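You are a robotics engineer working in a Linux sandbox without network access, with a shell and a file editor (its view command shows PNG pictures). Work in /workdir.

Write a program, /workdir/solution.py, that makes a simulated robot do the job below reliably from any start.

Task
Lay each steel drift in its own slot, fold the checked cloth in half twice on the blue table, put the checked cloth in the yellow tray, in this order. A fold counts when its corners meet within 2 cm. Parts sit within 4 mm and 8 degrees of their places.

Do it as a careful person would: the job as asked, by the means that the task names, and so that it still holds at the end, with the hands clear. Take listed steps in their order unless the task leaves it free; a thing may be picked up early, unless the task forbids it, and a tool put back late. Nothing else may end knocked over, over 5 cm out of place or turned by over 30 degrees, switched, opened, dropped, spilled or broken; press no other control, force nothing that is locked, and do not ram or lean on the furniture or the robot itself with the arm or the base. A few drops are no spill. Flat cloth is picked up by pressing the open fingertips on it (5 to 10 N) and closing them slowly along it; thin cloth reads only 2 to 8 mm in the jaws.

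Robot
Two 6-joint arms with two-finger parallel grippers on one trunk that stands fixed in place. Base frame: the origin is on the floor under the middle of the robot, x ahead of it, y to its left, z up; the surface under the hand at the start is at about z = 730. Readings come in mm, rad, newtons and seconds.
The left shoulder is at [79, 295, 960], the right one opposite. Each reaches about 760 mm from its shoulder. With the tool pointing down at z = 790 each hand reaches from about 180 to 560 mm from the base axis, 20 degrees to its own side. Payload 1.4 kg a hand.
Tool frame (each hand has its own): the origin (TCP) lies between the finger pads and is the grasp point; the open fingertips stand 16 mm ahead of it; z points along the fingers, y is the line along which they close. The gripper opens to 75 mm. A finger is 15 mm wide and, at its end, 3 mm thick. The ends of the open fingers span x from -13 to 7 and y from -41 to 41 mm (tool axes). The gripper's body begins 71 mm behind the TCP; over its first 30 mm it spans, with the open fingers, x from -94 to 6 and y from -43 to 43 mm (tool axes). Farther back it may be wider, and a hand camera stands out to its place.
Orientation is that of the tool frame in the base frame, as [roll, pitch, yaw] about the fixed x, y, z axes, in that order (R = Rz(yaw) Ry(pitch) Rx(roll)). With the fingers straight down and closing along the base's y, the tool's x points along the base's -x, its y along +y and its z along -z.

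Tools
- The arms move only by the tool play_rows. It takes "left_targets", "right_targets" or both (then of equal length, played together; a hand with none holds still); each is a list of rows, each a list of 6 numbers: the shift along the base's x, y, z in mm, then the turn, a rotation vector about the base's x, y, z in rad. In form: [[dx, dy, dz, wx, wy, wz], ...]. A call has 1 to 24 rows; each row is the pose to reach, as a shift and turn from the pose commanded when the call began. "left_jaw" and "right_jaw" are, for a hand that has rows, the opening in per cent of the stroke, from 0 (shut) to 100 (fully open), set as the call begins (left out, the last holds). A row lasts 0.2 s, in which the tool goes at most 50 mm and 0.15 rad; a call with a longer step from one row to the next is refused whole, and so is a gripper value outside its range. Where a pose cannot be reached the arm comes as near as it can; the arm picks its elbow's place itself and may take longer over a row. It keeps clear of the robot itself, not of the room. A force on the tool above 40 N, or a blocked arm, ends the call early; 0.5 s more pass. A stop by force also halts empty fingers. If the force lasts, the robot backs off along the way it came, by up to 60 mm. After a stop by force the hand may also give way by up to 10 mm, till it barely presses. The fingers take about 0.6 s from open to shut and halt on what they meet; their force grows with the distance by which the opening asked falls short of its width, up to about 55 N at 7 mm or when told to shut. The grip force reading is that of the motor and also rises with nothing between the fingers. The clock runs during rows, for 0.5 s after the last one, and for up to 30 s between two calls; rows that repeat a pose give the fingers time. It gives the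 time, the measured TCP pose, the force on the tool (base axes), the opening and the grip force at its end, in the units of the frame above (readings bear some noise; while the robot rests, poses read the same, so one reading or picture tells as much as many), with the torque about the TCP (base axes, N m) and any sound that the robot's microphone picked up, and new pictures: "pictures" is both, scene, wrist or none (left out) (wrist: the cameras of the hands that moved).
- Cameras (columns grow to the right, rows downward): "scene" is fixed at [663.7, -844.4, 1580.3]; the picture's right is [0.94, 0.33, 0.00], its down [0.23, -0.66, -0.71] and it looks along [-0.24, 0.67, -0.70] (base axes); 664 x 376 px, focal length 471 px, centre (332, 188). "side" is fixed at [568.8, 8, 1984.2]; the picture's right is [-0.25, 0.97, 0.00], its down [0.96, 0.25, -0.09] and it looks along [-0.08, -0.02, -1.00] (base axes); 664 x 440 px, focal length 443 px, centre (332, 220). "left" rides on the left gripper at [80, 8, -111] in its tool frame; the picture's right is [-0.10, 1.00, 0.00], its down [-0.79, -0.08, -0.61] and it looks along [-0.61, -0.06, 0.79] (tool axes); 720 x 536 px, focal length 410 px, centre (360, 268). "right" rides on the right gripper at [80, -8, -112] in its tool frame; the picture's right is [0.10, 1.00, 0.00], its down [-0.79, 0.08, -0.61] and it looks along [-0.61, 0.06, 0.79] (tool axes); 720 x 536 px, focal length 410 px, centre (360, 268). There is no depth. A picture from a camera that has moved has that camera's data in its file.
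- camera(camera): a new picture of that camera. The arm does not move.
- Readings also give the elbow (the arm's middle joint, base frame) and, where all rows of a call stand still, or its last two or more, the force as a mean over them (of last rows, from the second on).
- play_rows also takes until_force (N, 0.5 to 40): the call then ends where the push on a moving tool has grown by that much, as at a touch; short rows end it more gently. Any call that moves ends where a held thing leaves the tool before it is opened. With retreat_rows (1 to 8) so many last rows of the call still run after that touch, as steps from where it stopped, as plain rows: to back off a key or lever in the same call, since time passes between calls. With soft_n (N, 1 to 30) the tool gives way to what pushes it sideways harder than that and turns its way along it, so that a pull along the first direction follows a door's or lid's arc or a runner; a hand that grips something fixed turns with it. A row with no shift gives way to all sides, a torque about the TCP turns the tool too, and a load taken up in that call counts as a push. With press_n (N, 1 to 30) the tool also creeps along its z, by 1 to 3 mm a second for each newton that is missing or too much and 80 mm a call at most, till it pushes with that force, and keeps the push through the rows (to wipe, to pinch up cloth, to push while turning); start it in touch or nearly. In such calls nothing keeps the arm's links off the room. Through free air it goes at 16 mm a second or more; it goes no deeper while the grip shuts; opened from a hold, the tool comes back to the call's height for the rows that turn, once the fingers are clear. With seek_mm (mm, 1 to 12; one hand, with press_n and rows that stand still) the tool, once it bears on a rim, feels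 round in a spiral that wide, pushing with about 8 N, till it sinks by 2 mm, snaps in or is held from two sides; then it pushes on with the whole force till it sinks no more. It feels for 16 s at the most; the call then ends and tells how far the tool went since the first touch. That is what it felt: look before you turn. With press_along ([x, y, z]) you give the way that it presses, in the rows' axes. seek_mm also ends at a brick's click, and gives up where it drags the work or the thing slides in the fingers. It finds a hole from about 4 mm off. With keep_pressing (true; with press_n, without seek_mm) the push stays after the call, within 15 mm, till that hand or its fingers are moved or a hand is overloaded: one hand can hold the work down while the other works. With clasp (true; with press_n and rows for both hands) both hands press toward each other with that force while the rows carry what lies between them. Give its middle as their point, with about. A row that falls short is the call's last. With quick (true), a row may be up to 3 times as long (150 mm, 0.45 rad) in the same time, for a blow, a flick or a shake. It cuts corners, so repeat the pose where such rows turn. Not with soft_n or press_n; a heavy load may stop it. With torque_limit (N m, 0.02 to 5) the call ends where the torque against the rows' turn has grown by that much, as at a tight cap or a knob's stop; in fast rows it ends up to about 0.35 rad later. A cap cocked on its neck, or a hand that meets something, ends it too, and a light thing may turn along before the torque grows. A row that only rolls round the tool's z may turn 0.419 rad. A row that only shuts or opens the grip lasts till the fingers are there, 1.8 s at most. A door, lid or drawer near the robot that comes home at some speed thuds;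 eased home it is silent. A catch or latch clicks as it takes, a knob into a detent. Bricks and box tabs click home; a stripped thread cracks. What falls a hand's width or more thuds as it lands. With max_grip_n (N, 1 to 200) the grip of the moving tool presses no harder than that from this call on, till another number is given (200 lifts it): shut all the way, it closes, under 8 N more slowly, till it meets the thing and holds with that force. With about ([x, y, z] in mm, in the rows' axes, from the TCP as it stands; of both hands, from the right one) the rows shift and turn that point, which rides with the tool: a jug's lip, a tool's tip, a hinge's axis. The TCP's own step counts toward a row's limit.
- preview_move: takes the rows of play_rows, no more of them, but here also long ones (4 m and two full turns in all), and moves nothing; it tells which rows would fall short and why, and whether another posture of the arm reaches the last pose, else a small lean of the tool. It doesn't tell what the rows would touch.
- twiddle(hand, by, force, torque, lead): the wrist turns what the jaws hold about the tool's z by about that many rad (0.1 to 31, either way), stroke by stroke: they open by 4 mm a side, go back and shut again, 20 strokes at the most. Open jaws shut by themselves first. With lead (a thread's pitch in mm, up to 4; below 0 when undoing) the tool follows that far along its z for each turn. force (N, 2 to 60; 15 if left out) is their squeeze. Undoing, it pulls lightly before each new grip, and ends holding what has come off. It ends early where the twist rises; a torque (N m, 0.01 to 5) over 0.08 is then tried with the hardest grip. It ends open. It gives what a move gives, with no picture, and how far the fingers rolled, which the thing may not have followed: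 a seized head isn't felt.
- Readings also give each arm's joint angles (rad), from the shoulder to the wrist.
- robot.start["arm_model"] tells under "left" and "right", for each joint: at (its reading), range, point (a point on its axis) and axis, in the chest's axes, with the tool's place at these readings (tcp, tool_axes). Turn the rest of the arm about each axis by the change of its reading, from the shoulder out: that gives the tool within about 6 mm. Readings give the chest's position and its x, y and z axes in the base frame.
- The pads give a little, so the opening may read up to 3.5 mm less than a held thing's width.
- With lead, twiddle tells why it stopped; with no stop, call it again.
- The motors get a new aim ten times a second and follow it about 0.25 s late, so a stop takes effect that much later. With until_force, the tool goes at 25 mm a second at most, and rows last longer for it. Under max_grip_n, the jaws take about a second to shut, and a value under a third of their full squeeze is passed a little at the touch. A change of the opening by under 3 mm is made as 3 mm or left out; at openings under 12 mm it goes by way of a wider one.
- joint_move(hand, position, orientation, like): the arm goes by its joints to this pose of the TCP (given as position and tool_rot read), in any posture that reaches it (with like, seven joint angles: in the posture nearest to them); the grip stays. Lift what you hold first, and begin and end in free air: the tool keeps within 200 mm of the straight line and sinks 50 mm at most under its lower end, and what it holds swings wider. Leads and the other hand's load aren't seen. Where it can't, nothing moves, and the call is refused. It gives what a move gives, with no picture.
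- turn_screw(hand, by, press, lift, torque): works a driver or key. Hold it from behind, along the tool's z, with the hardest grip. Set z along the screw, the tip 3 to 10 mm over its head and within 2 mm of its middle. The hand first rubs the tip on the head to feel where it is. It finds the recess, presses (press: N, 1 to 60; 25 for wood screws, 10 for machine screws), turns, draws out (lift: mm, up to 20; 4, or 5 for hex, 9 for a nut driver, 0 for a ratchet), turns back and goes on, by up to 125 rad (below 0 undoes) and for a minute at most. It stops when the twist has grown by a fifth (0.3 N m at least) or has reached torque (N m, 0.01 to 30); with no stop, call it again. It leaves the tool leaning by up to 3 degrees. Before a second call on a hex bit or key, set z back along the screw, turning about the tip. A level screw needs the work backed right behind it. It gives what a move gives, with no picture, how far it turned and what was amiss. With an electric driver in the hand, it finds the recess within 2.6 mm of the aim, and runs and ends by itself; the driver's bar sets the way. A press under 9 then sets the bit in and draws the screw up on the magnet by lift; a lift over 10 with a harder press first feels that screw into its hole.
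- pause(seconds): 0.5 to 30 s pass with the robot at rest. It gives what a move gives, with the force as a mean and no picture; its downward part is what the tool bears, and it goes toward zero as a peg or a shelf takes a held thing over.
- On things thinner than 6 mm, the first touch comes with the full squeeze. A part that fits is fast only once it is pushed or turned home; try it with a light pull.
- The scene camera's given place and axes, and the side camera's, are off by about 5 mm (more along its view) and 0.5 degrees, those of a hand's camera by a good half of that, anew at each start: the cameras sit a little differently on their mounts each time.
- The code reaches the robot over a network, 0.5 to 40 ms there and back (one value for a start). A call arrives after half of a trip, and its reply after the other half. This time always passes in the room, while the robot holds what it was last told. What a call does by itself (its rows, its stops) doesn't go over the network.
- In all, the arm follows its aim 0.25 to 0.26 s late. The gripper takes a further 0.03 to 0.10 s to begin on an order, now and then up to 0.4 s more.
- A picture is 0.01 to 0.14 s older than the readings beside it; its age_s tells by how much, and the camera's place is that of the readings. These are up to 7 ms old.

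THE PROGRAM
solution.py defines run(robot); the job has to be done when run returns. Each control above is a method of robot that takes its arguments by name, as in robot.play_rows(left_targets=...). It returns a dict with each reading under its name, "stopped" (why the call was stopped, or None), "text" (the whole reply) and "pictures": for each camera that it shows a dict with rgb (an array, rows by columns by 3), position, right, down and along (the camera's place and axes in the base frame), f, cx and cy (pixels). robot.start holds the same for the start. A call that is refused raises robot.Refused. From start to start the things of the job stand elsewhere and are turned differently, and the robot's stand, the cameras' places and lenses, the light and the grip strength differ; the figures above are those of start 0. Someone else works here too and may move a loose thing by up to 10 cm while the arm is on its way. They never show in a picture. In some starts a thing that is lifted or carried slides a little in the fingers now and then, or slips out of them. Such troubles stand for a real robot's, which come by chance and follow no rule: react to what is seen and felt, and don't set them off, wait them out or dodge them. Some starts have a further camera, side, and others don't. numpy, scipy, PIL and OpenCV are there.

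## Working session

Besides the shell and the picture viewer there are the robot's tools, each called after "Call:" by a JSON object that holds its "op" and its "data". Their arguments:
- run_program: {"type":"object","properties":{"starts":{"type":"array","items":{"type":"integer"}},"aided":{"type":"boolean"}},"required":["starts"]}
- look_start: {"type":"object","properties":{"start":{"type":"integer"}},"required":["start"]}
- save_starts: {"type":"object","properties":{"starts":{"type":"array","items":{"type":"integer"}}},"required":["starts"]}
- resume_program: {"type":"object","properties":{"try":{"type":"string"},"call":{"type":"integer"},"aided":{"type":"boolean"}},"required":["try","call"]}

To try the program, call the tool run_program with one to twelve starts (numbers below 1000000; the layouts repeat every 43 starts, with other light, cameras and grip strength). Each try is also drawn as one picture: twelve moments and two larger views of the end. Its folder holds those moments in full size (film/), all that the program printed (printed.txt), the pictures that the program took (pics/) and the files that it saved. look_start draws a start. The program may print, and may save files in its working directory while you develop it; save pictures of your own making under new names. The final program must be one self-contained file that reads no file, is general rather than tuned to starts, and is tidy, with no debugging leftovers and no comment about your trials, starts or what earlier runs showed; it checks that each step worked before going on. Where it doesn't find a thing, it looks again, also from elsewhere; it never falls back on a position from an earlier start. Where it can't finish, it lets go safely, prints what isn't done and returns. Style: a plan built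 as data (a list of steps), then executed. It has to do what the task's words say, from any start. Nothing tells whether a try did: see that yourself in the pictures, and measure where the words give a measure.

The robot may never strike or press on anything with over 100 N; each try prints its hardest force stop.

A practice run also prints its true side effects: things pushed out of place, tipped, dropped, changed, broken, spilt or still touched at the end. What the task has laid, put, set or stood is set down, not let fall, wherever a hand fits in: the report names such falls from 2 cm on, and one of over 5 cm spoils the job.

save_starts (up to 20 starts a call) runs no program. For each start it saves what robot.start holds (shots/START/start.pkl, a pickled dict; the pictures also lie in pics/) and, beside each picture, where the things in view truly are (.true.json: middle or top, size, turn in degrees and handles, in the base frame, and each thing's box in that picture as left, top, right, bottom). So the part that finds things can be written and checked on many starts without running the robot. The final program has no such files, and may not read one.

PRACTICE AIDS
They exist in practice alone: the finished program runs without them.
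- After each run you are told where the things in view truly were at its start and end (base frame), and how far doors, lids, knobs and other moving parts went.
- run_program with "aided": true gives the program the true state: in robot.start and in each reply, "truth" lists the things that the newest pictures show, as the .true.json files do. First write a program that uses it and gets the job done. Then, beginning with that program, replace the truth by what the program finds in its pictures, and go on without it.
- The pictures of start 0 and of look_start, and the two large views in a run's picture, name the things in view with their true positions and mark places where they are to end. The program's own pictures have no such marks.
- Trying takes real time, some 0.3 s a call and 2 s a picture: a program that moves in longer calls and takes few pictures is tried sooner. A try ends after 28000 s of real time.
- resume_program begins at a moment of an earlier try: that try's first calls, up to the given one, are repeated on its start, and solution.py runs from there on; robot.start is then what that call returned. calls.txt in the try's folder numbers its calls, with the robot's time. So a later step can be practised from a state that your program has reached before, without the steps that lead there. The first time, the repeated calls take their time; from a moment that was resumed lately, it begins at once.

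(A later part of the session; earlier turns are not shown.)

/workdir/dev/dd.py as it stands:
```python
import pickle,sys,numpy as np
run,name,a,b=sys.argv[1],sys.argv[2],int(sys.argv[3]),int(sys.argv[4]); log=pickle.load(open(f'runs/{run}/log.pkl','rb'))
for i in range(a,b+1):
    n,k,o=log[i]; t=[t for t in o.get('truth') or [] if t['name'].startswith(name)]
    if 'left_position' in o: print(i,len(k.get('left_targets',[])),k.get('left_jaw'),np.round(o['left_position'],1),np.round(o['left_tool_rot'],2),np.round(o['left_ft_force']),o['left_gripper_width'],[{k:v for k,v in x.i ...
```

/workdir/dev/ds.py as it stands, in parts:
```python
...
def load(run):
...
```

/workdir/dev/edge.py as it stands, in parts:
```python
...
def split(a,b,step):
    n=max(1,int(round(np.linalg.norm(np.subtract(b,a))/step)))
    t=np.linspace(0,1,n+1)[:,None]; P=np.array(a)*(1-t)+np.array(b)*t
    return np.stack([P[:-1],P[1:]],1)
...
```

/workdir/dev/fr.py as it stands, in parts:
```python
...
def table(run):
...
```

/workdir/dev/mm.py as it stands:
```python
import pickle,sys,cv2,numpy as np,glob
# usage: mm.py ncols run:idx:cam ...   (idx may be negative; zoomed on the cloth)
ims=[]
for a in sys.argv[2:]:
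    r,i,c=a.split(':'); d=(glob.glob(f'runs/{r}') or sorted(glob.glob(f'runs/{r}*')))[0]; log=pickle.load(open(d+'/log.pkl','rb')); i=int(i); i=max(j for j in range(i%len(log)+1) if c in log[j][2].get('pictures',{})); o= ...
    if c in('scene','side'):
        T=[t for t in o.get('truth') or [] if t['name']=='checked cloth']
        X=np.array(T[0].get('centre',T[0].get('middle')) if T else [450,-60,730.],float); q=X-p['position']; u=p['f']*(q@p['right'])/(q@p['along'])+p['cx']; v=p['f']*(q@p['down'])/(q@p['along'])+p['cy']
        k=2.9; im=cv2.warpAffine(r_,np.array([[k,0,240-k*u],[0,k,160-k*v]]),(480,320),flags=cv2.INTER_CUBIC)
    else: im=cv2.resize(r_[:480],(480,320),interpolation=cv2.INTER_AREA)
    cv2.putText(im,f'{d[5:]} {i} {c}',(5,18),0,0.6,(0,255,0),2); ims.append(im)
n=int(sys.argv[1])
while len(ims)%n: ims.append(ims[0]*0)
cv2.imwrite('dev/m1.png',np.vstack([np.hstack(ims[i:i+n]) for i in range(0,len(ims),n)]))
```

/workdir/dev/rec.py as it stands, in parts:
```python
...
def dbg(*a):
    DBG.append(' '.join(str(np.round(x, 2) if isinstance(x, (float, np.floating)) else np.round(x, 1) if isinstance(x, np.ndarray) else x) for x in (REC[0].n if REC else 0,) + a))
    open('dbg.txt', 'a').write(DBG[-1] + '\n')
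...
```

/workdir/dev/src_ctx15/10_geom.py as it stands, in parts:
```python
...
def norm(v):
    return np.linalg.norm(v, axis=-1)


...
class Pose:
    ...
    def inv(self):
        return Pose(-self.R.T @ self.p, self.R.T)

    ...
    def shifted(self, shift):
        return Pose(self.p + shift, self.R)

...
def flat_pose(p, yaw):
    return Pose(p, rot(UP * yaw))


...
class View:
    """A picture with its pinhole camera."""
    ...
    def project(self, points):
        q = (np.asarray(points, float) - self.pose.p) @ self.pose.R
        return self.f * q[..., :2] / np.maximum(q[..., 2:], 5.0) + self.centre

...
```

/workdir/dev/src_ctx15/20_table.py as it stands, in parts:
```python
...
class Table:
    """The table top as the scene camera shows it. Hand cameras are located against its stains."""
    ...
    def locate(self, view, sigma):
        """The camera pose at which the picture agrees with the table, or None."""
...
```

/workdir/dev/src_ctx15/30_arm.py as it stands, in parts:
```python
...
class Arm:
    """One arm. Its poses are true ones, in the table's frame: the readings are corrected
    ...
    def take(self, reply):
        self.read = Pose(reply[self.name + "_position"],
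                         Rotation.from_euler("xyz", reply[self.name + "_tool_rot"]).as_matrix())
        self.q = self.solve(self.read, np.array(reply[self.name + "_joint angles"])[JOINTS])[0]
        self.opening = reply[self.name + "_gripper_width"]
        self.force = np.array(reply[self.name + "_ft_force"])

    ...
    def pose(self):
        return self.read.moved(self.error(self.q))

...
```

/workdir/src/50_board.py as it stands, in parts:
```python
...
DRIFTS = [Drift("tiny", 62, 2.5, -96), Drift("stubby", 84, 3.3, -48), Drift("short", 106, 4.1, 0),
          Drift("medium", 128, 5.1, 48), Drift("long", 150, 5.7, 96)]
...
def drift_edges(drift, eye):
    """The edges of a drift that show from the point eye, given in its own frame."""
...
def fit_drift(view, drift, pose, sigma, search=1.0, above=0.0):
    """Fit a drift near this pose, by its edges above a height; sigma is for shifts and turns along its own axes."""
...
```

Call:
{"op": "run_program", "data": {"starts": [230,238,232,248,227,234,219,245], "aided": true}}

```text
start 230: the program ran to its end; ended at 994 s after 495 calls; force stops 0; side effects: none; picture: runs/116_start230/film.png
truly, at the start (base frame, mm): long drift middle [309.0, 207.0, 738.0], turned -90.0 degrees; medium drift middle [432.0, 151.0, 738.0], turned 84.0 degrees; short drift middle [485.0, 90.0, 738.0], turned -90.0 degrees; stubby drift middle [552.0, 370.0, 738.0], turned -169.0 degrees; tiny drift middle [386.0, 50.0, 738.0], turned -167.0 degrees; checked cloth middle [574.0, -138.0, 731.0], its own corners [[404.0, 4.0, 731.0], [435.0, -310.0, 731.0], [747.0, -280.0, 731.0], [718.0, 34.0, 731.0]], 100% lying open; blue table top [595.0, -65.0, 730.0], turned -90.0 degrees; yellow tray top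 [439.0, -448.0, 734.0], turned -93.0 degrees
truly, at the end (base frame, mm): long drift middle [631.0, 286.0, 754.0], turned 0.0 degrees; medium drift middle [629.0, 238.0, 754.0], turned 0.0 degrees; short drift middle [629.0, 189.0, 754.0], turned 0.0 degrees; stubby drift middle [552.0, 370.0, 738.0], turned -169.0 degrees; tiny drift middle [630.0, 93.0, 754.0], turned 180.0 degrees; checked cloth middle [574.0, -138.0, 731.0], its own corners [[404.0, 4.0, 731.0], [435.0, -310.0, 731.0], [747.0, -280.0, 731.0], [718.0, 34.0, 731.0]], 100% lying open; blue table top [595.0, -65.0, 730.0], turned -90.0 degrees; yellow tray top [439.0, -448.0, 734.0], turned -93.0 degrees; yellow tray middle [439.0, -448.0, 745.0], turned -93.0 degrees; door middle [-149.0, 472.0, 999.0], turned to 0.0 degrees (shut 0.0, open 100.0)
truly, parts that move: door turns from 0 (shut) to 100 (open) degrees: 0 at the start, 0 to 0 on the way, 0 at the end
Could not see the long drift into its slot: the long drift is not to be found.
Not done: see the long drift into its slot; see the medium drift into its slot; see the short drift into its slot; see the stubby drift into its slot; see the tiny drift into its slot; take the hands clear
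247 inject tiny 3 blind | 493 FAILED Trouble('the long drift is not to be found') Traceback (most recent call last):
  File "solution.py", line 1879, in run
    action(*arguments)
    ~~~~~~^^^^^^^^^^^^
  File "solution.py", line 2013, in g
    f(*a)
    ~^^^^
  File "solution.py", line 1300, in lay
    raise trouble
  File

start 238: the program ran to its end; ended at 381 s after 227 calls; force stops 0; side effects: none; picture: runs/116_start238/film.png
truly, at the start (base frame, mm): long drift middle [360.0, 180.0, 738.0], turned -90.0 degrees; medium drift middle [296.0, 245.0, 738.0], turned -87.0 degrees; short drift middle [424.0, 143.0, 738.0], turned -79.0 degrees; stubby drift middle [431.0, 285.0, 738.0], turned 161.0 degrees; tiny drift middle [359.0, 59.0, 738.0], turned -1.0 degrees; checked cloth middle [464.0, -125.0, 731.0], its own corners [[308.0, 32.0, 731.0], [310.0, -283.0, 731.0], [623.0, -282.0, 731.0], [623.0, 33.0, 731.0]], 100% lying open; blue table top [545.0, -65.0, 730.0], turned -90.0 degrees; yellow tray top [386.0, -449.0, 734.0], turned -91.0 degrees; yellow tray middle [386.0, -449.0, 745.0], turned -91.0 degrees
truly, at the end (base frame, mm): long drift middle [579.0, 286.0, 754.0], turned 0.0 degrees; medium drift middle [579.0, 239.0, 754.0], turned 0.0 degrees; short drift middle [579.0, 190.0, 754.0], turned 0.0 degrees; stubby drift middle [580.0, 141.0, 754.0], turned -180.0 degrees; tiny drift middle [578.0, 94.0, 754.0], turned 0.0 degrees; checked cloth middle [464.0, -125.0, 731.0], its own corners [[308.0, 32.0, 731.0], [310.0, -283.0, 731.0], [623.0, -282.0, 731.0], [623.0, 33.0, 731.0]], 100% lying open; blue table top [545.0, -65.0, 730.0], turned -90.0 degrees; yellow tray top [386.0, -449.0, 734.0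], turned -91.0 degrees; yellow tray middle [386.0, -449.0, 745.0], turned -91.0 degrees
The drifts lie in their slots, and the folded cloth lies in the tray.
57 inject medium -16  | 102 inject short 25 blind

start 232: the program ran to its end; ended at 450 s after 267 calls; force stops 0; side effects: none; picture: runs/116_start232/film.png
truly, at the start (base frame, mm): long drift middle [324.0, 361.0, 738.0], turned -91.0 degrees; medium drift middle [261.0, 316.0, 738.0], turned -94.0 degrees; short drift middle [367.0, 235.0, 738.0], turned -95.0 degrees; stubby drift middle [395.0, 438.0, 738.0], turned 179.0 degrees; tiny drift middle [413.0, 190.0, 738.0], turned -90.0 degrees; checked cloth middle [479.0, -16.0, 731.0], its own corners [[310.0, 128.0, 731.0], [338.0, -187.0, 731.0], [651.0, -160.0, 731.0], [624.0, 155.0, 731.0]], 100% lying open; blue table top [495.0, 35.0, 730.0], turned -90.0 degrees; yellow tray top [390.0, -348.0, 734.0], turned -92.0 degrees; yellow tray middle [390.0, -348.0, 745.0], turned -92.0 degrees
truly, at the end (base frame, mm): long drift middle [529.0, 386.0, 754.0], turned 0.0 degrees; medium drift middle [529.0, 338.0, 754.0], turned 0.0 degrees; short drift middle [529.0, 289.0, 754.0], turned -1.0 degrees; stubby drift middle [529.0, 241.0, 754.0], turned -180.0 degrees; tiny drift middle [529.0, 195.0, 754.0], turned 0.0 degrees; checked cloth middle [479.0, -16.0, 731.0], its own corners [[310.0, 128.0, 731.0], [338.0, -187.0, 731.0], [651.0, -160.0, 731.0], [624.0, 155.0, 731.0]], 100% lying open; blue table top [495.0, 35.0, 730.0], turned -90.0 degrees; yellow tray top [390.0, -348.0, 734.0], turned -92.0 degrees; yellow tray middle [390.0, -348.0, 745.0], turned -92.0 degrees
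  44  4 (left hand): the held thing left the tool; the commanded po
  103  6 (left hand): the held thing left the tool; the commanded po
  213  4 (left hand): the held thing left the tool; the commanded po
The drifts lie in their slots, and the folded cloth lies in the tray.
36 inject long 21 blind | 139 inject stubby 14 blind | 185 inject tiny 3 blind

start 248: the program ran to its end; ended at 396 s after 213 calls; force stops 0; side effects: none; picture: runs/116_start248/film.png
truly, at the start (base frame, mm): long drift middle [395.0, 266.0, 738.0], turned -91.0 degrees; medium drift middle [386.0, 436.0, 738.0], turned 67.0 degrees; short drift middle [496.0, 245.0, 738.0], turned -88.0 degrees; stubby drift middle [335.0, 284.0, 738.0], turned 84.0 degrees; tiny drift middle [487.0, 463.0, 738.0], turned -118.0 degrees; checked cloth middle [586.0, 34.0, 731.0], its own corners [[435.0, 196.0, 731.0], [427.0, -120.0, 731.0], [740.0, -128.0, 731.0], [750.0, 187.0, 731.0]], 100% lying open; blue table top [595.0, 85.0, 730.0], turned -90.0 degrees; yellow tray top [474.0, -305.0, 734.0], turned -86.0 degrees; yellow tray middle [474.0, -305.0, 745.0], turned -86.0 degrees
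truly, at the end (base frame, mm): long drift middle [629.0, 435.0, 754.0], turned 0.0 degrees; medium drift middle [629.0, 387.0, 754.0], turned 0.0 degrees; short drift middle [629.0, 341.0, 754.0], turned 0.0 degrees; stubby drift middle [629.0, 291.0, 754.0], turned 0.0 degrees; tiny drift middle [629.0, 245.0, 754.0], turned 180.0 degrees; checked cloth middle [586.0, 34.0, 731.0], its own corners [[434.0, 196.0, 731.0], [427.0, -120.0, 731.0], [741.0, -128.0, 731.0], [750.0, 187.0, 731.0]], 100% lying open; blue table top [595.0, 85.0, 730.0], turned -90.0 degrees; yellow tray top [474.0, -305.0, 734.0], turned -86.0 degrees; yellow tray middle [474.0, -305.0, 745.0], turned -86.0 degrees
The drifts lie in their slots, and the folded cloth lies in the tray.
36 inject long 47  | 105 inject short -32

start 227: the program ran to its end; ended at 433 s after 226 calls; force stops 0; side effects: none; picture: runs/116_start227/film.png
truly, at the start (base frame, mm): long drift middle [437.0, 168.0, 738.0], turned -92.0 degrees; medium drift middle [354.0, 342.0, 738.0], turned -85.0 degrees; short drift middle [444.0, 367.0, 738.0], turned -108.0 degrees; stubby drift middle [500.0, 348.0, 738.0], turned 96.0 degrees; tiny drift middle [512.0, 120.0, 738.0], turned -132.0 degrees; checked cloth middle [602.0, -88.0, 731.0], its own corners [[433.0, 55.0, 731.0], [459.0, -252.0, 731.0], [774.0, -231.0, 731.0], [747.0, 83.0, 731.0]], 100% lying open; blue table top [595.0, -15.0, 730.0], turned -90.0 degrees; yellow tray top [562.0, -370.0, 734.0], turned -92.0 degrees; yellow tray middle [562.0, -370.0, 745.0], turned -92.0 degrees
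truly, at the end (base frame, mm): long drift middle [629.0, 336.0, 754.0], turned 0.0 degrees; medium drift middle [629.0, 287.0, 754.0], turned -180.0 degrees; short drift middle [629.0, 241.0, 754.0], turned 180.0 degrees; stubby drift middle [629.0, 192.0, 754.0], turned 0.0 degrees; tiny drift middle [629.0, 143.0, 754.0], turned 0.0 degrees; checked cloth middle [602.0, -88.0, 731.0], its own corners [[433.0, 55.0, 731.0], [459.0, -252.0, 731.0], [774.0, -231.0, 731.0], [747.0, 83.0, 731.0]], 100% lying open; blue table top [595.0, -15.0, 730.0], turned -90.0 degrees; yellow tray top [562.0, -370.0, 734.0], turned -92.0 degrees; yellow tray middle [562.0, -370.0, 745.0], turned -92.0 degrees
truly, parts that move: door turns from 0 (shut) to 100 (open) degrees: 0 at the start, 0 to 0 on the way, 0 at the end
The drifts lie in their slots, and the folded cloth lies in the tray.
150 inject tiny -12 blind

start 234: the program ran to its end; ended at 582 s after 328 calls; force stops 0; side effects: none; picture: runs/116_start234/film.png
truly, at the start (base frame, mm): long drift middle [314.0, 258.0, 738.0], turned -87.0 degrees; medium drift middle [237.0, 210.0, 738.0], turned 81.0 degrees; short drift middle [358.0, 267.0, 738.0], turned -93.0 degrees; stubby drift middle [352.0, 431.0, 738.0], turned -120.0 degrees; tiny drift middle [410.0, 173.0, 738.0], turned -103.0 degrees; checked cloth middle [474.0, -15.0, 731.0], its own corners [[286.0, 101.0, 731.0], [361.0, -205.0, 731.0], [665.0, -127.0, 731.0], [592.0, 173.0, 731.0]], 100% lying open; blue table top [495.0, 35.0, 730.0], turned -90.0 degrees; yellow tray top [377.0, -344.0, 734.0], turned -84.0 degrees; yellow tray middle [377.0, -344.0, 745.0], turned -84.0 degrees
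truly, at the end (base frame, mm): long drift middle [529.0, 385.0, 754.0], turned 0.0 degrees; medium drift middle [529.0, 337.0, 754.0], turned 180.0 degrees; short drift middle [529.0, 289.0, 754.0], turned 0.0 degrees; stubby drift middle [529.0, 242.0, 754.0], turned 180.0 degrees; tiny drift middle [529.0, 194.0, 754.0], turned 0.0 degrees; checked cloth middle [474.0, -15.0, 731.0], its own corners [[286.0, 101.0, 731.0], [361.0, -205.0, 731.0], [665.0, -127.0, 731.0], [592.0, 173.0, 731.0]], 100% lying open; blue table top [495.0, 35.0, 730.0], turned -90.0 degrees; yellow tray top [377.0, -344.0, 734.0], turned -84.0 degrees; yellow tray middle [377.0, -344.0, 745.0], turned -84.0 degrees
  148 REACH
The drifts lie in their slots, and the folded cloth lies in the tray.
73 inject short -37 blind | 227 inject medium 31 blind

start 219: the program ran to its end; ended at 1371 s after 716 calls; force stops 0; side effects: none; picture: runs/116_start219/film.png
truly, at the start (base frame, mm): long drift middle [403.0, 308.0, 738.0], turned -96.0 degrees; medium drift middle [344.0, 189.0, 738.0], turned 101.0 degrees; short drift middle [450.0, 251.0, 738.0], turned -94.0 degrees; stubby drift middle [485.0, 403.0, 738.0], turned 163.0 degrees; tiny drift middle [427.0, 147.0, 738.0], turned -100.0 degrees; checked cloth middle [515.0, -30.0, 731.0], its own corners [[333.0, 96.0, 731.0], [392.0, -214.0, 731.0], [700.0, -156.0, 731.0], [642.0, 155.0, 731.0]], 100% lying open; blue table top [595.0, 35.0, 730.0], turned -90.0 degrees; yellow tray top [561.0, -338.0, 734.0], turned -94.0 degrees; yellow tray middle [561.0, -338.0, 745.0], turned -94.0 degrees
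truly, at the end (base frame, mm): long drift middle [629.0, 385.0, 754.0], turned -180.0 degrees; medium drift middle [629.0, 338.0, 754.0], turned 180.0 degrees; short drift middle [629.0, 290.0, 754.0], turned -1.0 degrees; stubby drift middle [629.0, 242.0, 754.0], turned -180.0 degrees; tiny drift middle [631.0, 193.0, 754.0], turned 0.0 degrees; checked cloth middle [515.0, -30.0, 731.0], its own corners [[333.0, 96.0, 731.0], [392.0, -214.0, 731.0], [700.0, -156.0, 731.0], [642.0, 155.0, 731.0]], 100% lying open; blue table top [595.0, 35.0, 730.0], turned -90.0 degrees; yellow tray top [561.0, -338.0, 734.0], turned -94.0 degrees; yellow tray middle [561.0, -338.0, 745.0], turned -94.0 degrees
  64  4 (left hand): the held thing left the tool; the commanded po
  123  5 (left hand): the held thing left the tool; the commanded po
Could not see the tiny drift into its slot: the tiny drift will not go into its slot.
Not done: see the tiny drift into its slot; take the hands clear
94 inject short -36 blind | 160 inject tiny 3  | 712 FAILED Trouble('the tiny drift will not go into its slot') Traceback (most recent call last):
  File "solution.py", line 1879, in run
    action(*arguments)
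    ~~~~~~^^^^^^^^^^^^
  File "solution.py", line 2013, in g
    f(*a)
    ~^^^^
  File "solution.py", line 1300, in lay
    raise trouble

start 245: the program ran to its end; ended at 300 s after 169 calls; force stops 0; side effects: none; picture: runs/116_start245/film.png
truly, at the start (base frame, mm): long drift middle [358.0, 153.0, 738.0], turned -93.0 degrees; medium drift middle [315.0, 174.0, 738.0], turned 94.0 degrees; short drift middle [422.0, 197.0, 738.0], turned -74.0 degrees; stubby drift middle [457.0, 95.0, 738.0], turned -13.0 degrees; tiny drift middle [420.0, 293.0, 738.0], turned 1.0 degrees; checked cloth middle [485.0, -85.0, 731.0], its own corners [[312.0, 53.0, 731.0], [350.0, -260.0, 731.0], [662.0, -223.0, 731.0], [624.0, 91.0, 731.0]], 100% lying open; blue table top [545.0, -15.0, 730.0], turned -90.0 degrees; yellow tray top [502.0, -407.0, 734.0], turned -89.0 degrees; yellow tray middle [502.0, -407.0, 745.0], turned -89.0 degrees
truly, at the end (base frame, mm): long drift middle [580.0, 336.0, 754.0], turned 0.0 degrees; medium drift middle [579.0, 288.0, 754.0], turned 179.0 degrees; short drift middle [579.0, 241.0, 754.0], turned 0.0 degrees; stubby drift middle [579.0, 193.0, 754.0], turned 0.0 degrees; tiny drift middle [579.0, 143.0, 754.0], turned 0.0 degrees; checked cloth middle [485.0, -85.0, 731.0], its own corners [[312.0, 53.0, 731.0], [350.0, -260.0, 731.0], [662.0, -223.0, 731.0], [624.0, 91.0, 731.0]], 100% lying open; blue table top [545.0, -15.0, 730.0], turned -90.0 degrees; yellow tray top [502.0, -407.0, 734.0], turned -89.0 degrees; yellow tray middle [502.0, -407.0, 745.0], turned -89.0 degrees
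The drifts lie in their slots, and the folded cloth lies in the tray.
127 inject tiny 3 blind
```

```bash
cd /workdir; cat > dev/t101.py <<'E'
import glob,pickle,re,numpy as np,sys
n1=0
for d in sorted(glob.glob('runs/*_start*')):
    run=int(d[5:8])
    if run<int(sys.argv[1]): continue
    try: L=[l for l in open(d+'/dbg.txt').read().split('\n') if ' seated ' in l]
    except: continue
    if not L: continue
    log=pickle.load(open(d+'/log.pkl','rb'))
    if not log[0][2].get('truth'): continue
    for l in L:
        w=l.split(); n=int(w[0]); f,b=float(w[3]),float(w[4])
        t=[t for t in log[n][2]['truth'] if t['name'].startswith(w[2])]
        if not t: print(d,l,'not in view'); continue
        t=t[0]; x=(t['centre'][0]-29+25)%50-25; good=t['centre'][2]<754.5 and t['centre'][2]>753 and abs(x)<3
        n1+=1; v=np.array(re.findall(r'-?[\d.]+',l.split('[')[1].split(']')[0]),float)
        if not good or b-f>0.025 or f<0.58 or np.linalg.norm(v)>2.8: print(d[5:],l,'| true',x,t['centre'][2],t['tilt'],t['yaw'],'GOOD' if good else 'bad')
print(n1)
E
python3 dev/t101.py 116; head -70 runs/116_start230/dbg.txt | cut -c1-200
```

```text
116_start219 112 seated short 0.54 0.68 [-2.2  0.9 -0. ] 0.0 | true -18.0 759.0 6 0.0 bad
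116_start219 114 seated short 0.43 0.59 [0.4 0.7 0. ] 1.1 | true -18.0 759.0 6 0.0 bad
116_start219 382 seated stubby 0.59 0.73 [ 1.  -1.1  0. ] 0.0 | true 4.0 756.0 8 -180.0 bad
116_start219 384 seated stubby 0.61 0.76 [-2.4 -2.1  0. ] -1.1 | true 4.0 756.0 8 -180.0 bad
116_start227 103 seated medium 0.57 0.6 [-0.9 -1.   0. ] 1.1 | true 0.0 754.0 0 -180.0 GOOD
116_start227 168 seated tiny 0.55 0.66 [-2.   1.2 -0. ] 0.0 | true 16.0 756.0 4 2.0 bad
116_start227 170 seated tiny 0.56 0.65 [-2.1  0.9 -0. ] -1.1 | true 16.0 756.0 4 2.0 bad
116_start230 358 seated long 0.54 0.54 [-2.3 -0.8  0. ] 0.81 | true 0.0 754.0 0 0.0 GOOD
116_start232 158 seated stubby 0.62 0.67 [-0.3  1.5  0. ] -0.0 | true 2.0 756.0 8 -180.0 bad
116_start232 160 seated stubby 0.63 0.7 [0.1 2.1 0. ] 1.1 | true 2.0 756.0 8 -180.0 bad
116_start232 248 seated long 0.57 0.57 [-1.  -0.1  0. ] 1.1 | true 0.0 754.0 60 0.0 GOOD
116_start234 55 seated long 0.63 0.67 [-1.3  0.6  0. ] 1.1 | true 0.0 754.0 0 0.0 GOOD
116_start234 91 seated short 0.49 0.69 [-2.2  0.4  0. ] 0.0 | true -16.0 760.0 6 0.0 bad
116_start234 93 seated short 0.48 0.66 [1.8 1.6 0. ] 1.09 | true -16.0 760.0 6 0.0 bad
116_start238 119 seated short 0.49 0.64 [-0.9  0.8  0. ] 0.0 | true 22.0 758.0 9 0.0 bad
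116_start238 121 seated short 0.47 0.64 [1.3 0.6 0. ] -0.8 | true 22.0 758.0 9 0.0 bad
116_start245 152 seated long 0.63 0.66 [-1.   0.5 -0. ] 1.1 | true 1.0 754.0 0 0.0 GOOD
148
20 step 0 locate the hands on the table
24 board [635.6 180.4 746. ] -0.01
24 step 1 find the board with the slots
32 survey 0 [('long', np.float64(1.8)), ('medium', np.float64(1.4)), ('short', np.float64(1.5)), ('stubby', np.float64(1.1)), ('tiny', np.float64(1.7))]
34 hover long None
46 survey 1 [('long', np.float64(0.6)), ('medium', np.float64(1.8)), ('short', np.float64(1.2)), ('stubby', np.float64(1.4)), ('tiny', np.float64(1.6))]
48 hover long None
64 survey 2 [('medium', np.float64(1.2)), ('short', np.float64(1.3)), ('tiny', np.float64(1.9)), ('stubby', np.float64(1.2)), ('long', np.float64(1.1))]
64 hover long None
80 survey 3 [('medium', np.float64(1.1)), ('short', np.float64(1.2)), ('stubby', np.float64(0.9)), ('tiny', np.float64(1.6))]
80 trouble the long drift is not to be found
88 survey 0 [('long', np.float64(1.8)), ('medium', np.float64(1.4)), ('short', np.float64(1.5)), ('stubby', np.float64(1.1)), ('tiny', np.float64(1.7))]
90 hover long None
102 survey 1 [('short', np.float64(1.2)), ('long', np.float64(1.8)), ('medium', np.float64(1.8)), ('stubby', np.float64(1.5)), ('tiny', np.float64(1.6))]
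104 hover long None
120 survey 2 [('long', np.float64(1.0)), ('medium', np.float64(1.2)), ('short', np.float64(1.3)), ('tiny', np.float64(1.9)), ('stubby', np.float64(1.2))]
120 hover long None
136 survey 3 [('long', np.float64(1.0)), ('medium', np.float64(1.1)), ('short', np.float64(1.3)), ('stubby', np.float64(0.9)), ('tiny', np.float64(1.5))]
138 hover long None
138 trouble the long drift is not to be found
138 step 2 lay the long drift if it lies handy
140 hover medium ('medium', np.float32(0.55), np.float64(1.0))
140 aside 0
146 picked True 17.3
148 wide 0.3 [(64, 0.6), (62, 0.59), (-51, 0.57), (59, 0.56)]
148 ins medium 0.6 True [59.1 -3.1  4.6  0.5  0.  -2.4]
162 survey 0 [('medium', np.float64(1.5)), ('short', np.float64(1.4)), ('stubby', np.float64(1.1)), ('tiny', np.float64(1.7))]
164 hover medium ('medium', np.float32(0.55), np.float64(1.0))
164 aside 0
171 picked True 16.9
173 wide 0.61 []
173 ins medium 0.61 True [-0.3  0.1 -2.3  0.8 -0.1  0.2]
183 seated medium 0.74 0.74 [-1.5  0.1 -0. ] 0.0
185 seated medium 0.62 0.62 [-1.4 -0.2  0. ] 0.8
185 step 3 lay the medium drift if it lies handy
187 hover short ('short', np.float32(0.55), np.float64(1.0))
187 aside 0
195 picked True 16.9
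197 wide 0.56 [(0, 0.56), (0, 0.56), (-6, 0.43), (-38, 0.43)]
197 ins short 0.56 True [ 2.3 -0.1 -1.5 -0.5 -0.2 -0.2]
207 seated short 0.79 0.79 [-1.7  0.4 -0. ] 0.0
209 seated short 0.72 0.72 [-1.7  1.  -0. ] -1.1
217 survey 0 [('long', np.float64(1.8)), ('stubby', np.float64(1.2)), ('tiny', np.float64(1.6))]
229 survey 1 [('long', np.float64(1.0)), ('stubby', np.float64(1.4)), ('tiny', np.float64(1.6)), ('short', np.float64(1.9))]
231 hover short ('short', np.float32(0.74), np.float64(1.7))
231 aside 0
240 picked False 0.0
243 step 4 lay the short drift if it lies handy
245 hover stubby ('stubby', np.float32(0.56), np.float64(1.3))
245 step 5 lay the stubby drift if it lies handy
247 hover tiny ('tiny', np.float32(0.57), np.float64(1.3))
247 T inject tiny 3 blind
247 aside 0
253 picked True 16.7
255 wide 0.6 []
255 would 0.6 [-4.1 -0.6 -0.5]
255 ins tiny 0.6 True [0. 0. 0. 0. 0. 0.]
265 seated tiny 0.71 0.71 [-0.6 -0.8 -0. ] 0.0
267 seated tiny 0.75 0.75 [-0.3 -0.3  0. ] -1.1
267 step 6 lay the tiny drift if it lies handy
269 hover long None
277 survey 0 [('long', np.float64(1.7)), ('stubby', np.float64(1.0)), ('short', np.float64(1.7))]
279 hover long None
291 survey 1 [('long', np.float64(1.3)), ('stubby', np.float64(1.4))]
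293 hover long ('short', np.float32(0.74), np.float64(1.8))
309 survey 2 [('long', np.float64(1.1)), ('stubby', np.float64(1.2))]
309 hover long None
325 survey 3 [('long', np.float64(1.2)), ('stubby', np.float64(0.9)), ('short', np.float64(1.1))]
327 hover long None
327 trouble the long drift is not to be found
```

```bash
cd /workdir; sed -n 71,140p runs/116_start230/dbg.txt | cut -c1-200; python3 dev/dd.py 116_start230 short 231 241 | cut -c1-230; python3 dev/mm.py 4 116_start230:28:left 116_start230:34:left 116_start230:148:left 116_start230:209:left 116_start230:231:left 116_start230:245:left 116_start230:356:left 116_start230:358:left
```

```text
335 survey 0 [('long', np.float64(1.7)), ('stubby', np.float64(1.1)), ('short', np.float64(1.9))]
337 hover long ('long', np.float32(0.47), np.float64(1.0))
337 aside 0
344 picked True 16.9
346 wide 0.61 []
346 ins long 0.61 True [ 3.3  0.  -2.1 -0.1 -0.4  0. ]
356 seated long 0.68 0.68 [-1.4 -0.2 -0. ] -0.0
358 seated long 0.54 0.54 [-2.3 -0.8  0. ] 0.81
360 hover long ('long', np.float32(0.7), np.float64(1.6))
360 aside 0
371 picked False 0.0
382 survey 0 [('stubby', np.float64(1.2)), ('long', np.float64(1.4))]
384 hover long ('long', np.float32(0.55), np.float64(1.5))
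384 aside 0
395 picked False 0.0
406 survey 0 [('stubby', np.float64(1.2)), ('short', np.float64(1.9)), ('long', np.float64(1.4))]
408 hover long ('long', np.float32(0.56), np.float64(1.5))
408 aside 0
419 picked False 0.0
430 survey 0 [('stubby', np.float64(1.1)), ('long', np.float64(1.5))]
432 hover long ('long', np.float32(0.59), np.float64(1.6))
432 aside 0
441 picked False 0.0
452 survey 0 [('stubby', np.float64(1.2)), ('long', np.float64(1.5))]
454 hover long ('long', np.float32(0.57), np.float64(1.5))
454 aside 0
461 picked True 16.9
463 wide 0.36 [(-69, 0.5), (0, 0.45), (-36, 0.44), (-43, 0.44)]
463 ins long 0.5 True [-69.3   0.   -5.9  -7.    1.9  -0.2]
477 survey 0 [('stubby', np.float64(1.3)), ('long', np.float64(1.5))]
479 hover long ('long', np.float32(0.58), np.float64(1.5))
479 aside 0
490 picked False 0.0
493 T FAILED Trouble('the long drift is not to be found') Traceback (most recent call last):
  File "solution.py", line 1879, in run
    action(*arguments)
    ~~~~~~^^^^^^^^^^^^
  File "solution.py", line 2013, in g
    f(*a)
    ~^^^^
  File "solution.py", line 1300, in lay
    raise trouble
  File "solution.py", line 1293, in lay
    if self.attempt(drift, insist):
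       ~~~~~~~~~~~~^^^^^^^^^^^^^^^
  File "solution.py", line 1271, in attempt
    seen = self.find(drift)
  File "solution.py", line 1082, in find
    raise Trouble(f"the {drift.name} drift is not to be found")
<run_path>.Trouble: the long drift is not to be found

231 1 None [570.7 192.1 844.7] [-3.13  0.28  3.1 ] [ 1. -0. -1.] 74.9 [{'centre': [629.0, 190.0, 754.0], 'yaw': 0.0, 'tilt': 0, 'foot_top_z': [746.0, 762.0]}] 
232 4 53.333333333333336 [618.2 190.3 785.8] [-3.13  0.38  3.11] [-4.  1.  1.] 40.0 [{'centre': [629.0, 190.0, 754.0], 'yaw': 0.0, 'tilt': 0, 'foot_top_z': [746.0, 762.0]}] 
233 3 None [615.7 190.6 766.7] [-3.13  0.37  3.11] [1. 0. 1.] 40.0 [{'centre': [629.0, 190.0, 754.0], 'yaw': 0.0, 'tilt': 0, 'foot_top_z': [746.0, 762.0]}] 
234 5 None [613.1 189.8 761.4] [-3.13  0.36  3.11] [-2. -0.  2.] 40.0 [{'centre': [629.0, 190.0, 754.0], 'yaw': 0.0, 'tilt': 0, 'foot_top_z': [746.0, 762.0]}] 
235 5 0.0 [613.3 190.4 761.6] [-3.13  0.36  3.11] [-1.  0.  4.] 27.5 [{'centre': [629.0, 190.0, 754.0], 'yaw': 0.0, 'tilt': 0, 'foot_top_z': [746.0, 762.0]}] 
236 3 53.333333333333336 [613.3 187.4 761.6] [-3.12  0.36  3.11] [ 0. -1.  4.] 39.6 [{'centre': [629.0, 190.0, 754.0], 'yaw': 0.0, 'tilt': 0, 'foot_top_z': [746.0, 762.0]}] 
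237 2 None [616.4 191.2 770.7] [-3.14  0.37  3.11] [ 4. -1. -1.] 39.6 [{'centre': [629.0, 190.0, 754.0], 'yaw': 0.0, 'tilt': 0, 'foot_top_z': [746.0, 762.0]}] 
238 2 None [618.5 190.2 772.2] [-3.13  0.38  3.11] [-2. -1. -1.] 39.6 [{'centre': [629.0, 190.0, 754.0], 'yaw': 0.0, 'tilt': 0, 'foot_top_z': [746.0, 762.0]}] 
239 2 None [615.9 190.7 772.3] [-3.13  0.37  3.11] [ 2. -1. -1.] 39.6 [{'centre': [629.0, 190.0, 754.0], 'yaw': 0.0, 'tilt': 0, 'foot_top_z': [746.0, 762.0]}] 
240 5 0.0 [622.7 190.5 787. ] [-3.12  0.4   3.11] [ 1. -0. -0.] 0.0 [{'centre': [629.0, 189.0, 754.0], 'yaw': 0.0, 'tilt': 0, 'foot_top_z': [746.0, 762.0]}] 
241 2 None [622.4 190.1 786.8] [-3.13  0.4   3.11] [-2.  1. -0.] 0.0 [{'centre': [629.0, 189.0, 754.0], 'yaw': 0.0, 'tilt': 0, 'foot_top_z': [746.0, 762.0]}] 
```

View /workdir/dev/m1.png

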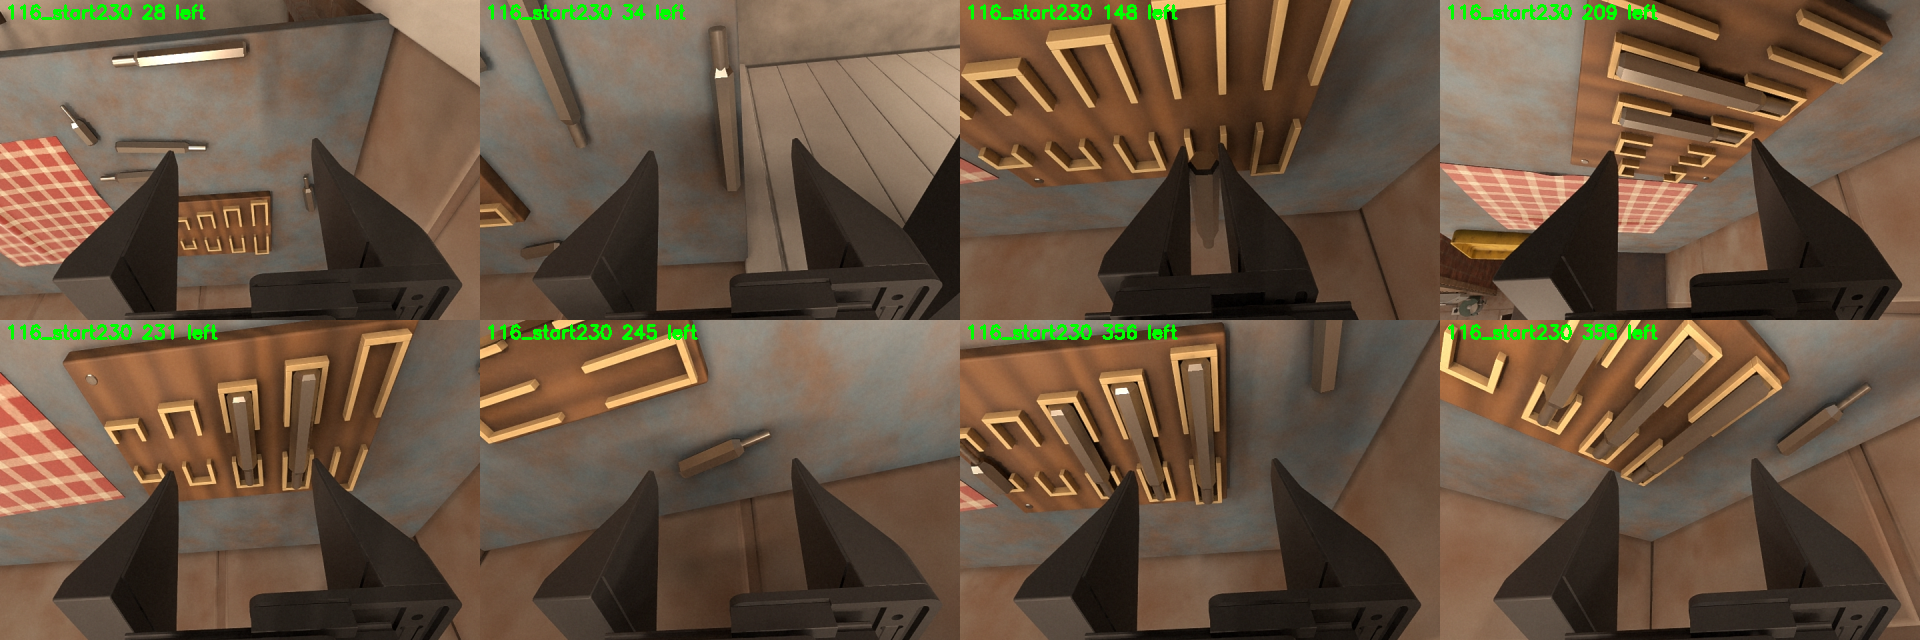

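```bash
cd /workdir; grep -H " wide " runs/116_*/dbg.txt | grep -v "\[\]" | cut -c10-140; grep -n "stubby" runs/116_start219/dbg.txt | grep -v survey | cut -c1-150;  python3 dev/dd.py 116_start219 stubby 366 382 | cut -c1-230; grep " tiny" runs/116_start219/dbg.txt | grep -v survey | head -20 | cut -c1-150
```

```text
start219/dbg.txt:102 wide 0.35 [(38, 0.63), (39, 0.63), (38, 0.62), (39, 0.61)]
start227/dbg.txt:66 wide 0.54 [(41, 0.62), (33, 0.57), (0, 0.54), (0, 0.54)]
start227/dbg.txt:91 wide 0.54 [(43, 0.61), (0, 0.54), (0, 0.54), (32, 0.54)]
start227/dbg.txt:112 wide 0.53 [(0, 0.53), (-1, 0.52), (0, 0.52), (19, 0.5)]
start230/dbg.txt:148 wide 0.3 [(64, 0.6), (62, 0.59), (-51, 0.57), (59, 0.56)]
start230/dbg.txt:197 wide 0.56 [(0, 0.56), (0, 0.56), (-6, 0.43), (-38, 0.43)]
start230/dbg.txt:463 wide 0.36 [(-69, 0.5), (0, 0.45), (-36, 0.44), (-43, 0.44)]
start232/dbg.txt:148 wide 0.31 [(-16, 0.55), (-17, 0.55), (-16, 0.54), (30, 0.48)]
start234/dbg.txt:81 wide 0.33 [(-36, 0.6), (-35, 0.59), (42, 0.57), (40, 0.55)]
start238/dbg.txt:64 wide 0.36 [(19, 0.59), (19, 0.59), (-43, 0.48), (-55, 0.47)]
start238/dbg.txt:109 wide 0.42 [(-23, 0.64), (-26, 0.58), (-26, 0.58), (-38, 0.51)]
start248/dbg.txt:44 wide 0.32 [(-43, 0.65), (-43, 0.65), (-44, 0.65), (-55, 0.56)]
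start248/dbg.txt:114 wide 0.28 [(36, 0.53), (37, 0.53), (36, 0.53), (35, 0.52)]
34:118 hover stubby ('stubby', np.float32(0.7), np.float64(1.7))
40:138 hover stubby ('stubby', np.float32(0.68), np.float64(1.6))
44:145 ins stubby 0.65 True [ 0.8 -0.1 -1.1 -1.2 -0.2 -0.1]
45:155 seated stubby 0.73 0.73 [-1.9  0.3 -0. ] 0.0
46:157 seated stubby 0.78 0.78 [-1.6  0.6  0. ] -1.1
47:157 step 5 lay the stubby drift if it lies handy
90:363 hover stubby ('stubby', np.float32(0.64), np.float64(1.5))
94:372 ins stubby 0.56 True [-1.5  0.5 -2.2  3.5  2.8  0. ]
95:382 seated stubby 0.59 0.73 [ 1.  -1.1  0. ] 0.0
96:384 seated stubby 0.61 0.76 [-2.4 -2.1  0. ] -1.1
97:386 hover stubby ('stubby', np.float32(0.76), np.float64(2.0))
99:401 hover stubby ('stubby', np.float32(0.64), np.float64(1.4))
103:410 ins stubby 0.64 True [ 1.2 -0.1 -0.7 -0.9 -0.2  0.1]
104:420 seated stubby 0.7 0.7 [-1.8  0.3 -0. ] -0.0
105:422 seated stubby 0.8 0.8 [-1.4  0.5  0. ] -1.1
107:432 hover stubby ('stubby', np.float32(0.65), np.float64(1.5))
111:441 ins stubby 0.58 True [-1.6  0.5 -2.9  3.7  3.   0.1]
112:451 seated stubby 0.72 0.72 [-0.3 -0.9  0. ] -0.0
113:453 seated stubby 0.83 0.83 [-0.1 -0.4  0. ] -1.1
115:463 hover stubby ('stubby', np.float32(0.73), np.float64(1.8))
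119:472 ins stubby 0.61 True [-1.1  0.2 -1.5  1.7  0.2 -0.2]
120:482 seated stubby 0.73 0.73 [-1.9 -0.4  0. ] 0.0
121:484 seated stubby 0.82 0.82 [-1.7 -0.1  0. ] -1.1
122:484 step 10 see the stubby drift into its slot
366 2 None [635.1 243.9 807.5] [-3.1   0.44 -3.13] [ 0. -0.  0.] 40.0 [{'centre': [629.0, 242.0, 754.0], 'yaw': 180.0, 'tilt': 0, 'foot_top_z': [746.0, 762.0]}] 
367 5 None [627.8 245.7 777.9] [-3.1   0.42 -3.13] [ 1. -0. -0.] 40.0 [{'centre': [629.0, 242.0, 754.0], 'yaw': 180.0, 'tilt': 0, 'foot_top_z': [746.0, 762.0]}] 
368 5 None [621.6 245.6 766.4] [-3.11  0.38 -3.13] [-2.  0.  1.] 40.0 [{'centre': [629.0, 242.0, 754.0], 'yaw': 180.0, 'tilt': 0, 'foot_top_z': [746.0, 762.0]}] 
369 5 0.0 [621.4 244.3 766.8] [-3.11  0.38 -3.13] [-2. -0.  1.] 16.9 [{'centre': [629.0, 243.0, 754.0], 'yaw': 179.0, 'tilt': 0, 'foot_top_z': [746.0, 762.0]}] 
370 3 None [618.7 245.1 786.7] [-3.1   0.38 -3.13] [ 0. -0. -2.] 16.8 [{'centre': [626.0, 244.0, 772.0], 'yaw': 179.0, 'tilt': 0, 'foot_top_z': [764.0, 780.0]}] 
371 4 None [631.6 244.1 783.2] [-3.1   0.56 -3.12] [ 3. -0. -2.] 16.8 [{'centre': [641.0, 244.0, 769.0], 'yaw': 180.0, 'tilt': 10, 'foot_top_z': [754.0, 784.0]}] 
372 1 None [631.6 244.1 783.2] [-3.1   0.56 -3.12] [ 3. -0. -2.] 16.8 [{'centre': [641.0, 244.0, 769.0], 'yaw': 180.0, 'tilt': 10, 'foot_top_z': [754.0, 784.0]}] 
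373 9 None [633.5 240.7 771.5] [-3.1   0.62 -3.11] [-2.  1.  1.] 16.8 [{'centre': [644.0, 241.0, 759.0], 'yaw': -180.0, 'tilt': 14, 'foot_top_z': [742.0, 777.0]}] 
374 4 None [633.8 241.9 770.9] [-3.1   0.62 -3.11] [0. 0. 4.] 16.8 [{'centre': [644.0, 241.0, 759.0], 'yaw': -180.0, 'tilt': 14, 'foot_top_z': [742.0, 777.0]}] 
375 4 None [629.5 240.7 770.2] [-3.1   0.63 -3.11] [1. 0. 5.] 16.8 [{'centre': [641.0, 241.0, 760.0], 'yaw': -180.0, 'tilt': 14, 'foot_top_z': [742.0, 777.0]}] 
376 4 None [629.1 240.4 770.4] [-3.1   0.63 -3.11] [ 3. -0.  5.] 16.8 [{'centre': [640.0, 241.0, 759.0], 'yaw': -180.0, 'tilt': 14, 'foot_top_z': [742.0, 777.0]}] 
377 4 None [621.9 239.7 768.8] [-3.1   0.6  -3.12] [4. 1. 6.] 16.8 [{'centre': [633.0, 241.0, 758.0], 'yaw': -180.0, 'tilt': 12, 'foot_top_z': [742.0, 775.0]}] 
378 3 None [623.1 240.3 771.1] [-3.1   0.61 -3.12] [-1. -0.  2.] 16.8 [{'centre': [633.0, 241.0, 758.0], 'yaw': -180.0, 'tilt': 12, 'foot_top_z': [742.0, 775.0]}] 
379 4 40.0 [623.1 240.4 771.2] [-3.1   0.61 -3.12] [-1.  1.  1.] 29.8 [{'centre': [633.0, 241.0, 756.0], 'yaw': -180.0, 'tilt': 8, 'foot_top_z': [742.0, 770.0]}] 
380 5 None [622.5 239.7 807.3] [-3.1   0.6  -3.12] [ 0.  2. -2.] 29.8 [{'centre': [633.0, 241.0, 756.0], 'yaw': -180.0, 'tilt': 8, 'foot_top_z': [742.0, 770.0]}] 
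381 4 100.0 [580.5 243.2 840.6] [-3.11  0.34 -3.12] [-3.  0.  0.] 74.5 [{'centre': [633.0, 241.0, 756.0], 'yaw': -180.0, 'tilt': 8, 'foot_top_z': [742.0, 770.0]}] 
382 1 None [580.5 243.2 840.8] [-3.11  0.34 -3.12] [-2. -0. -0.] 74.5 [{'centre': [633.0, 241.0, 756.0], 'yaw': -180.0, 'tilt': 8, 'foot_top_z': [742.0, 770.0]}] 
160 hover tiny ('tiny', np.float32(0.6), np.float64(1.2))
160 T inject tiny 3 
170 ins tiny 0.68 True [-3.2  0.1 -1.4  0.8 -0.1  0.2]
180 seated tiny 0.77 0.77 [-1.7  0.6 -0. ] -0.0
182 seated tiny 0.71 0.72 [-1.6  0.9 -0. ] -1.1
234 trouble the tiny drift is not to be found
234 step 6 lay the tiny drift if it lies handy
494 hover tiny ('tiny', np.float32(0.58), np.float64(1.3))
516 hover tiny None
530 hover tiny ('tiny', np.float32(0.73), np.float64(2.0))
554 hover tiny None
568 hover tiny ('tiny', np.float32(0.76), np.float64(2.1))
592 hover tiny None
606 hover tiny ('tiny', np.float32(0.75), np.float64(2.1))
635 hover tiny ('tiny', np.float32(0.58), np.float64(1.0))
657 hover tiny ('tiny', np.float32(0.61), np.float64(0.9))
679 hover tiny ('tiny', np.float32(0.53), np.float64(1.1))
700 hover tiny ('tiny', np.float32(0.58), np.float64(1.2))
712 T FAILED Trouble('the tiny drift will not go into its slot') Traceback (most recent call last):
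<run_path>.Trouble: the tiny drift will not go into its slot
```

```bash
cd /workdir; cat > dev/h2.py <<'E'
import glob,json,sys,pickle
exec(''.join(open(f).read() for f in sorted(glob.glob('src/[1-9]*.py'))))
def dbg(*a): print(*a)
np.set_printoptions(suppress=True, precision=2, linewidth=200)
class Run:
    def __init__(s,name):
        s.log=pickle.load(open(f'runs/{name}/log.pkl','rb')); s.arm=Arm('left',s.log[0][2])
        sc=[o['pictures']['scene'] for n,k,o in s.log[1:30] if 'scene' in o.get('pictures',{})]; s.table=Table(View(sc[0]))
    def view(s,n):
        o=s.log[n][2]; s.arm.take(o); p=o['pictures']['left']; v=s.arm.view(p); v.pose=View(p).pose
        for k in range(2):
            f=s.table.locate(v,[30]*3+[.08]*3)
            if f: v.pose=f.pose
        v.agree=f and f.agreement; return v
    def true(s,n,name):
        t=[t for t in s.log[n][2]['truth'] if t['name'].startswith(name)][0]; return flat_pose(t['centre'],np.radians(t['yaw']))
def draw(v,seen,im,col=(0,255,0)):
    e=drift_edges(seen.drift,seen.pose.inv()(v.pose.p))
    for a,b in v.project(seen.pose(e)): cv2.line(im,tuple(np.int32(a*16)),tuple(np.int32(b*16)),col,1,cv2.LINE_AA,4)
E
cat > dev/t103.py <<'E'
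exec(open('dev/h2.py').read())
R=Run('116_start230'); d=DRIFTS[4]; ims=[]
for n in (34,48,138,337):
    v=R.view(n); T=R.true(n,'long').shifted([6,-9,0]); print(n,v.agree)
    tr=[fit_drift(v,d,T*flat_pose([0,0,0],t),[7,3.5,.3,.01,.003,.04]) for t in (0,np.pi)]
    for s in tr: print('  ',T.inv()(s.pose.p),round(s.contrast,2),round(s.evidence/150,2))
    im=v.rgb[:,:,::-1].copy(); draw(v,tr[0],im); ims.append(im[:380,200:560])
cv2.imwrite('dev/m1.png',np.hstack(ims))
E
python3 dev/t103.py
```

```text
34 0.9238257
   [-9.99 -7.1  -0.12] 0.47 1.01
   [-10.55  -7.09   0.02] 0.42 0.76
48 0.95792395
   [0. 0. 0.] 0.0 0.0
   [0. 0. 0.] 0.0 0.0
138 0.9272791
   [-9.94 -7.27  0.07] 0.48 1.01
   [-10.55  -7.29   0.13] 0.4 0.71
337 0.9238797
   [-9.9  -7.24 -0.08] 0.45 0.97
   [-10.48  -7.23   0.  ] 0.41 0.73
```

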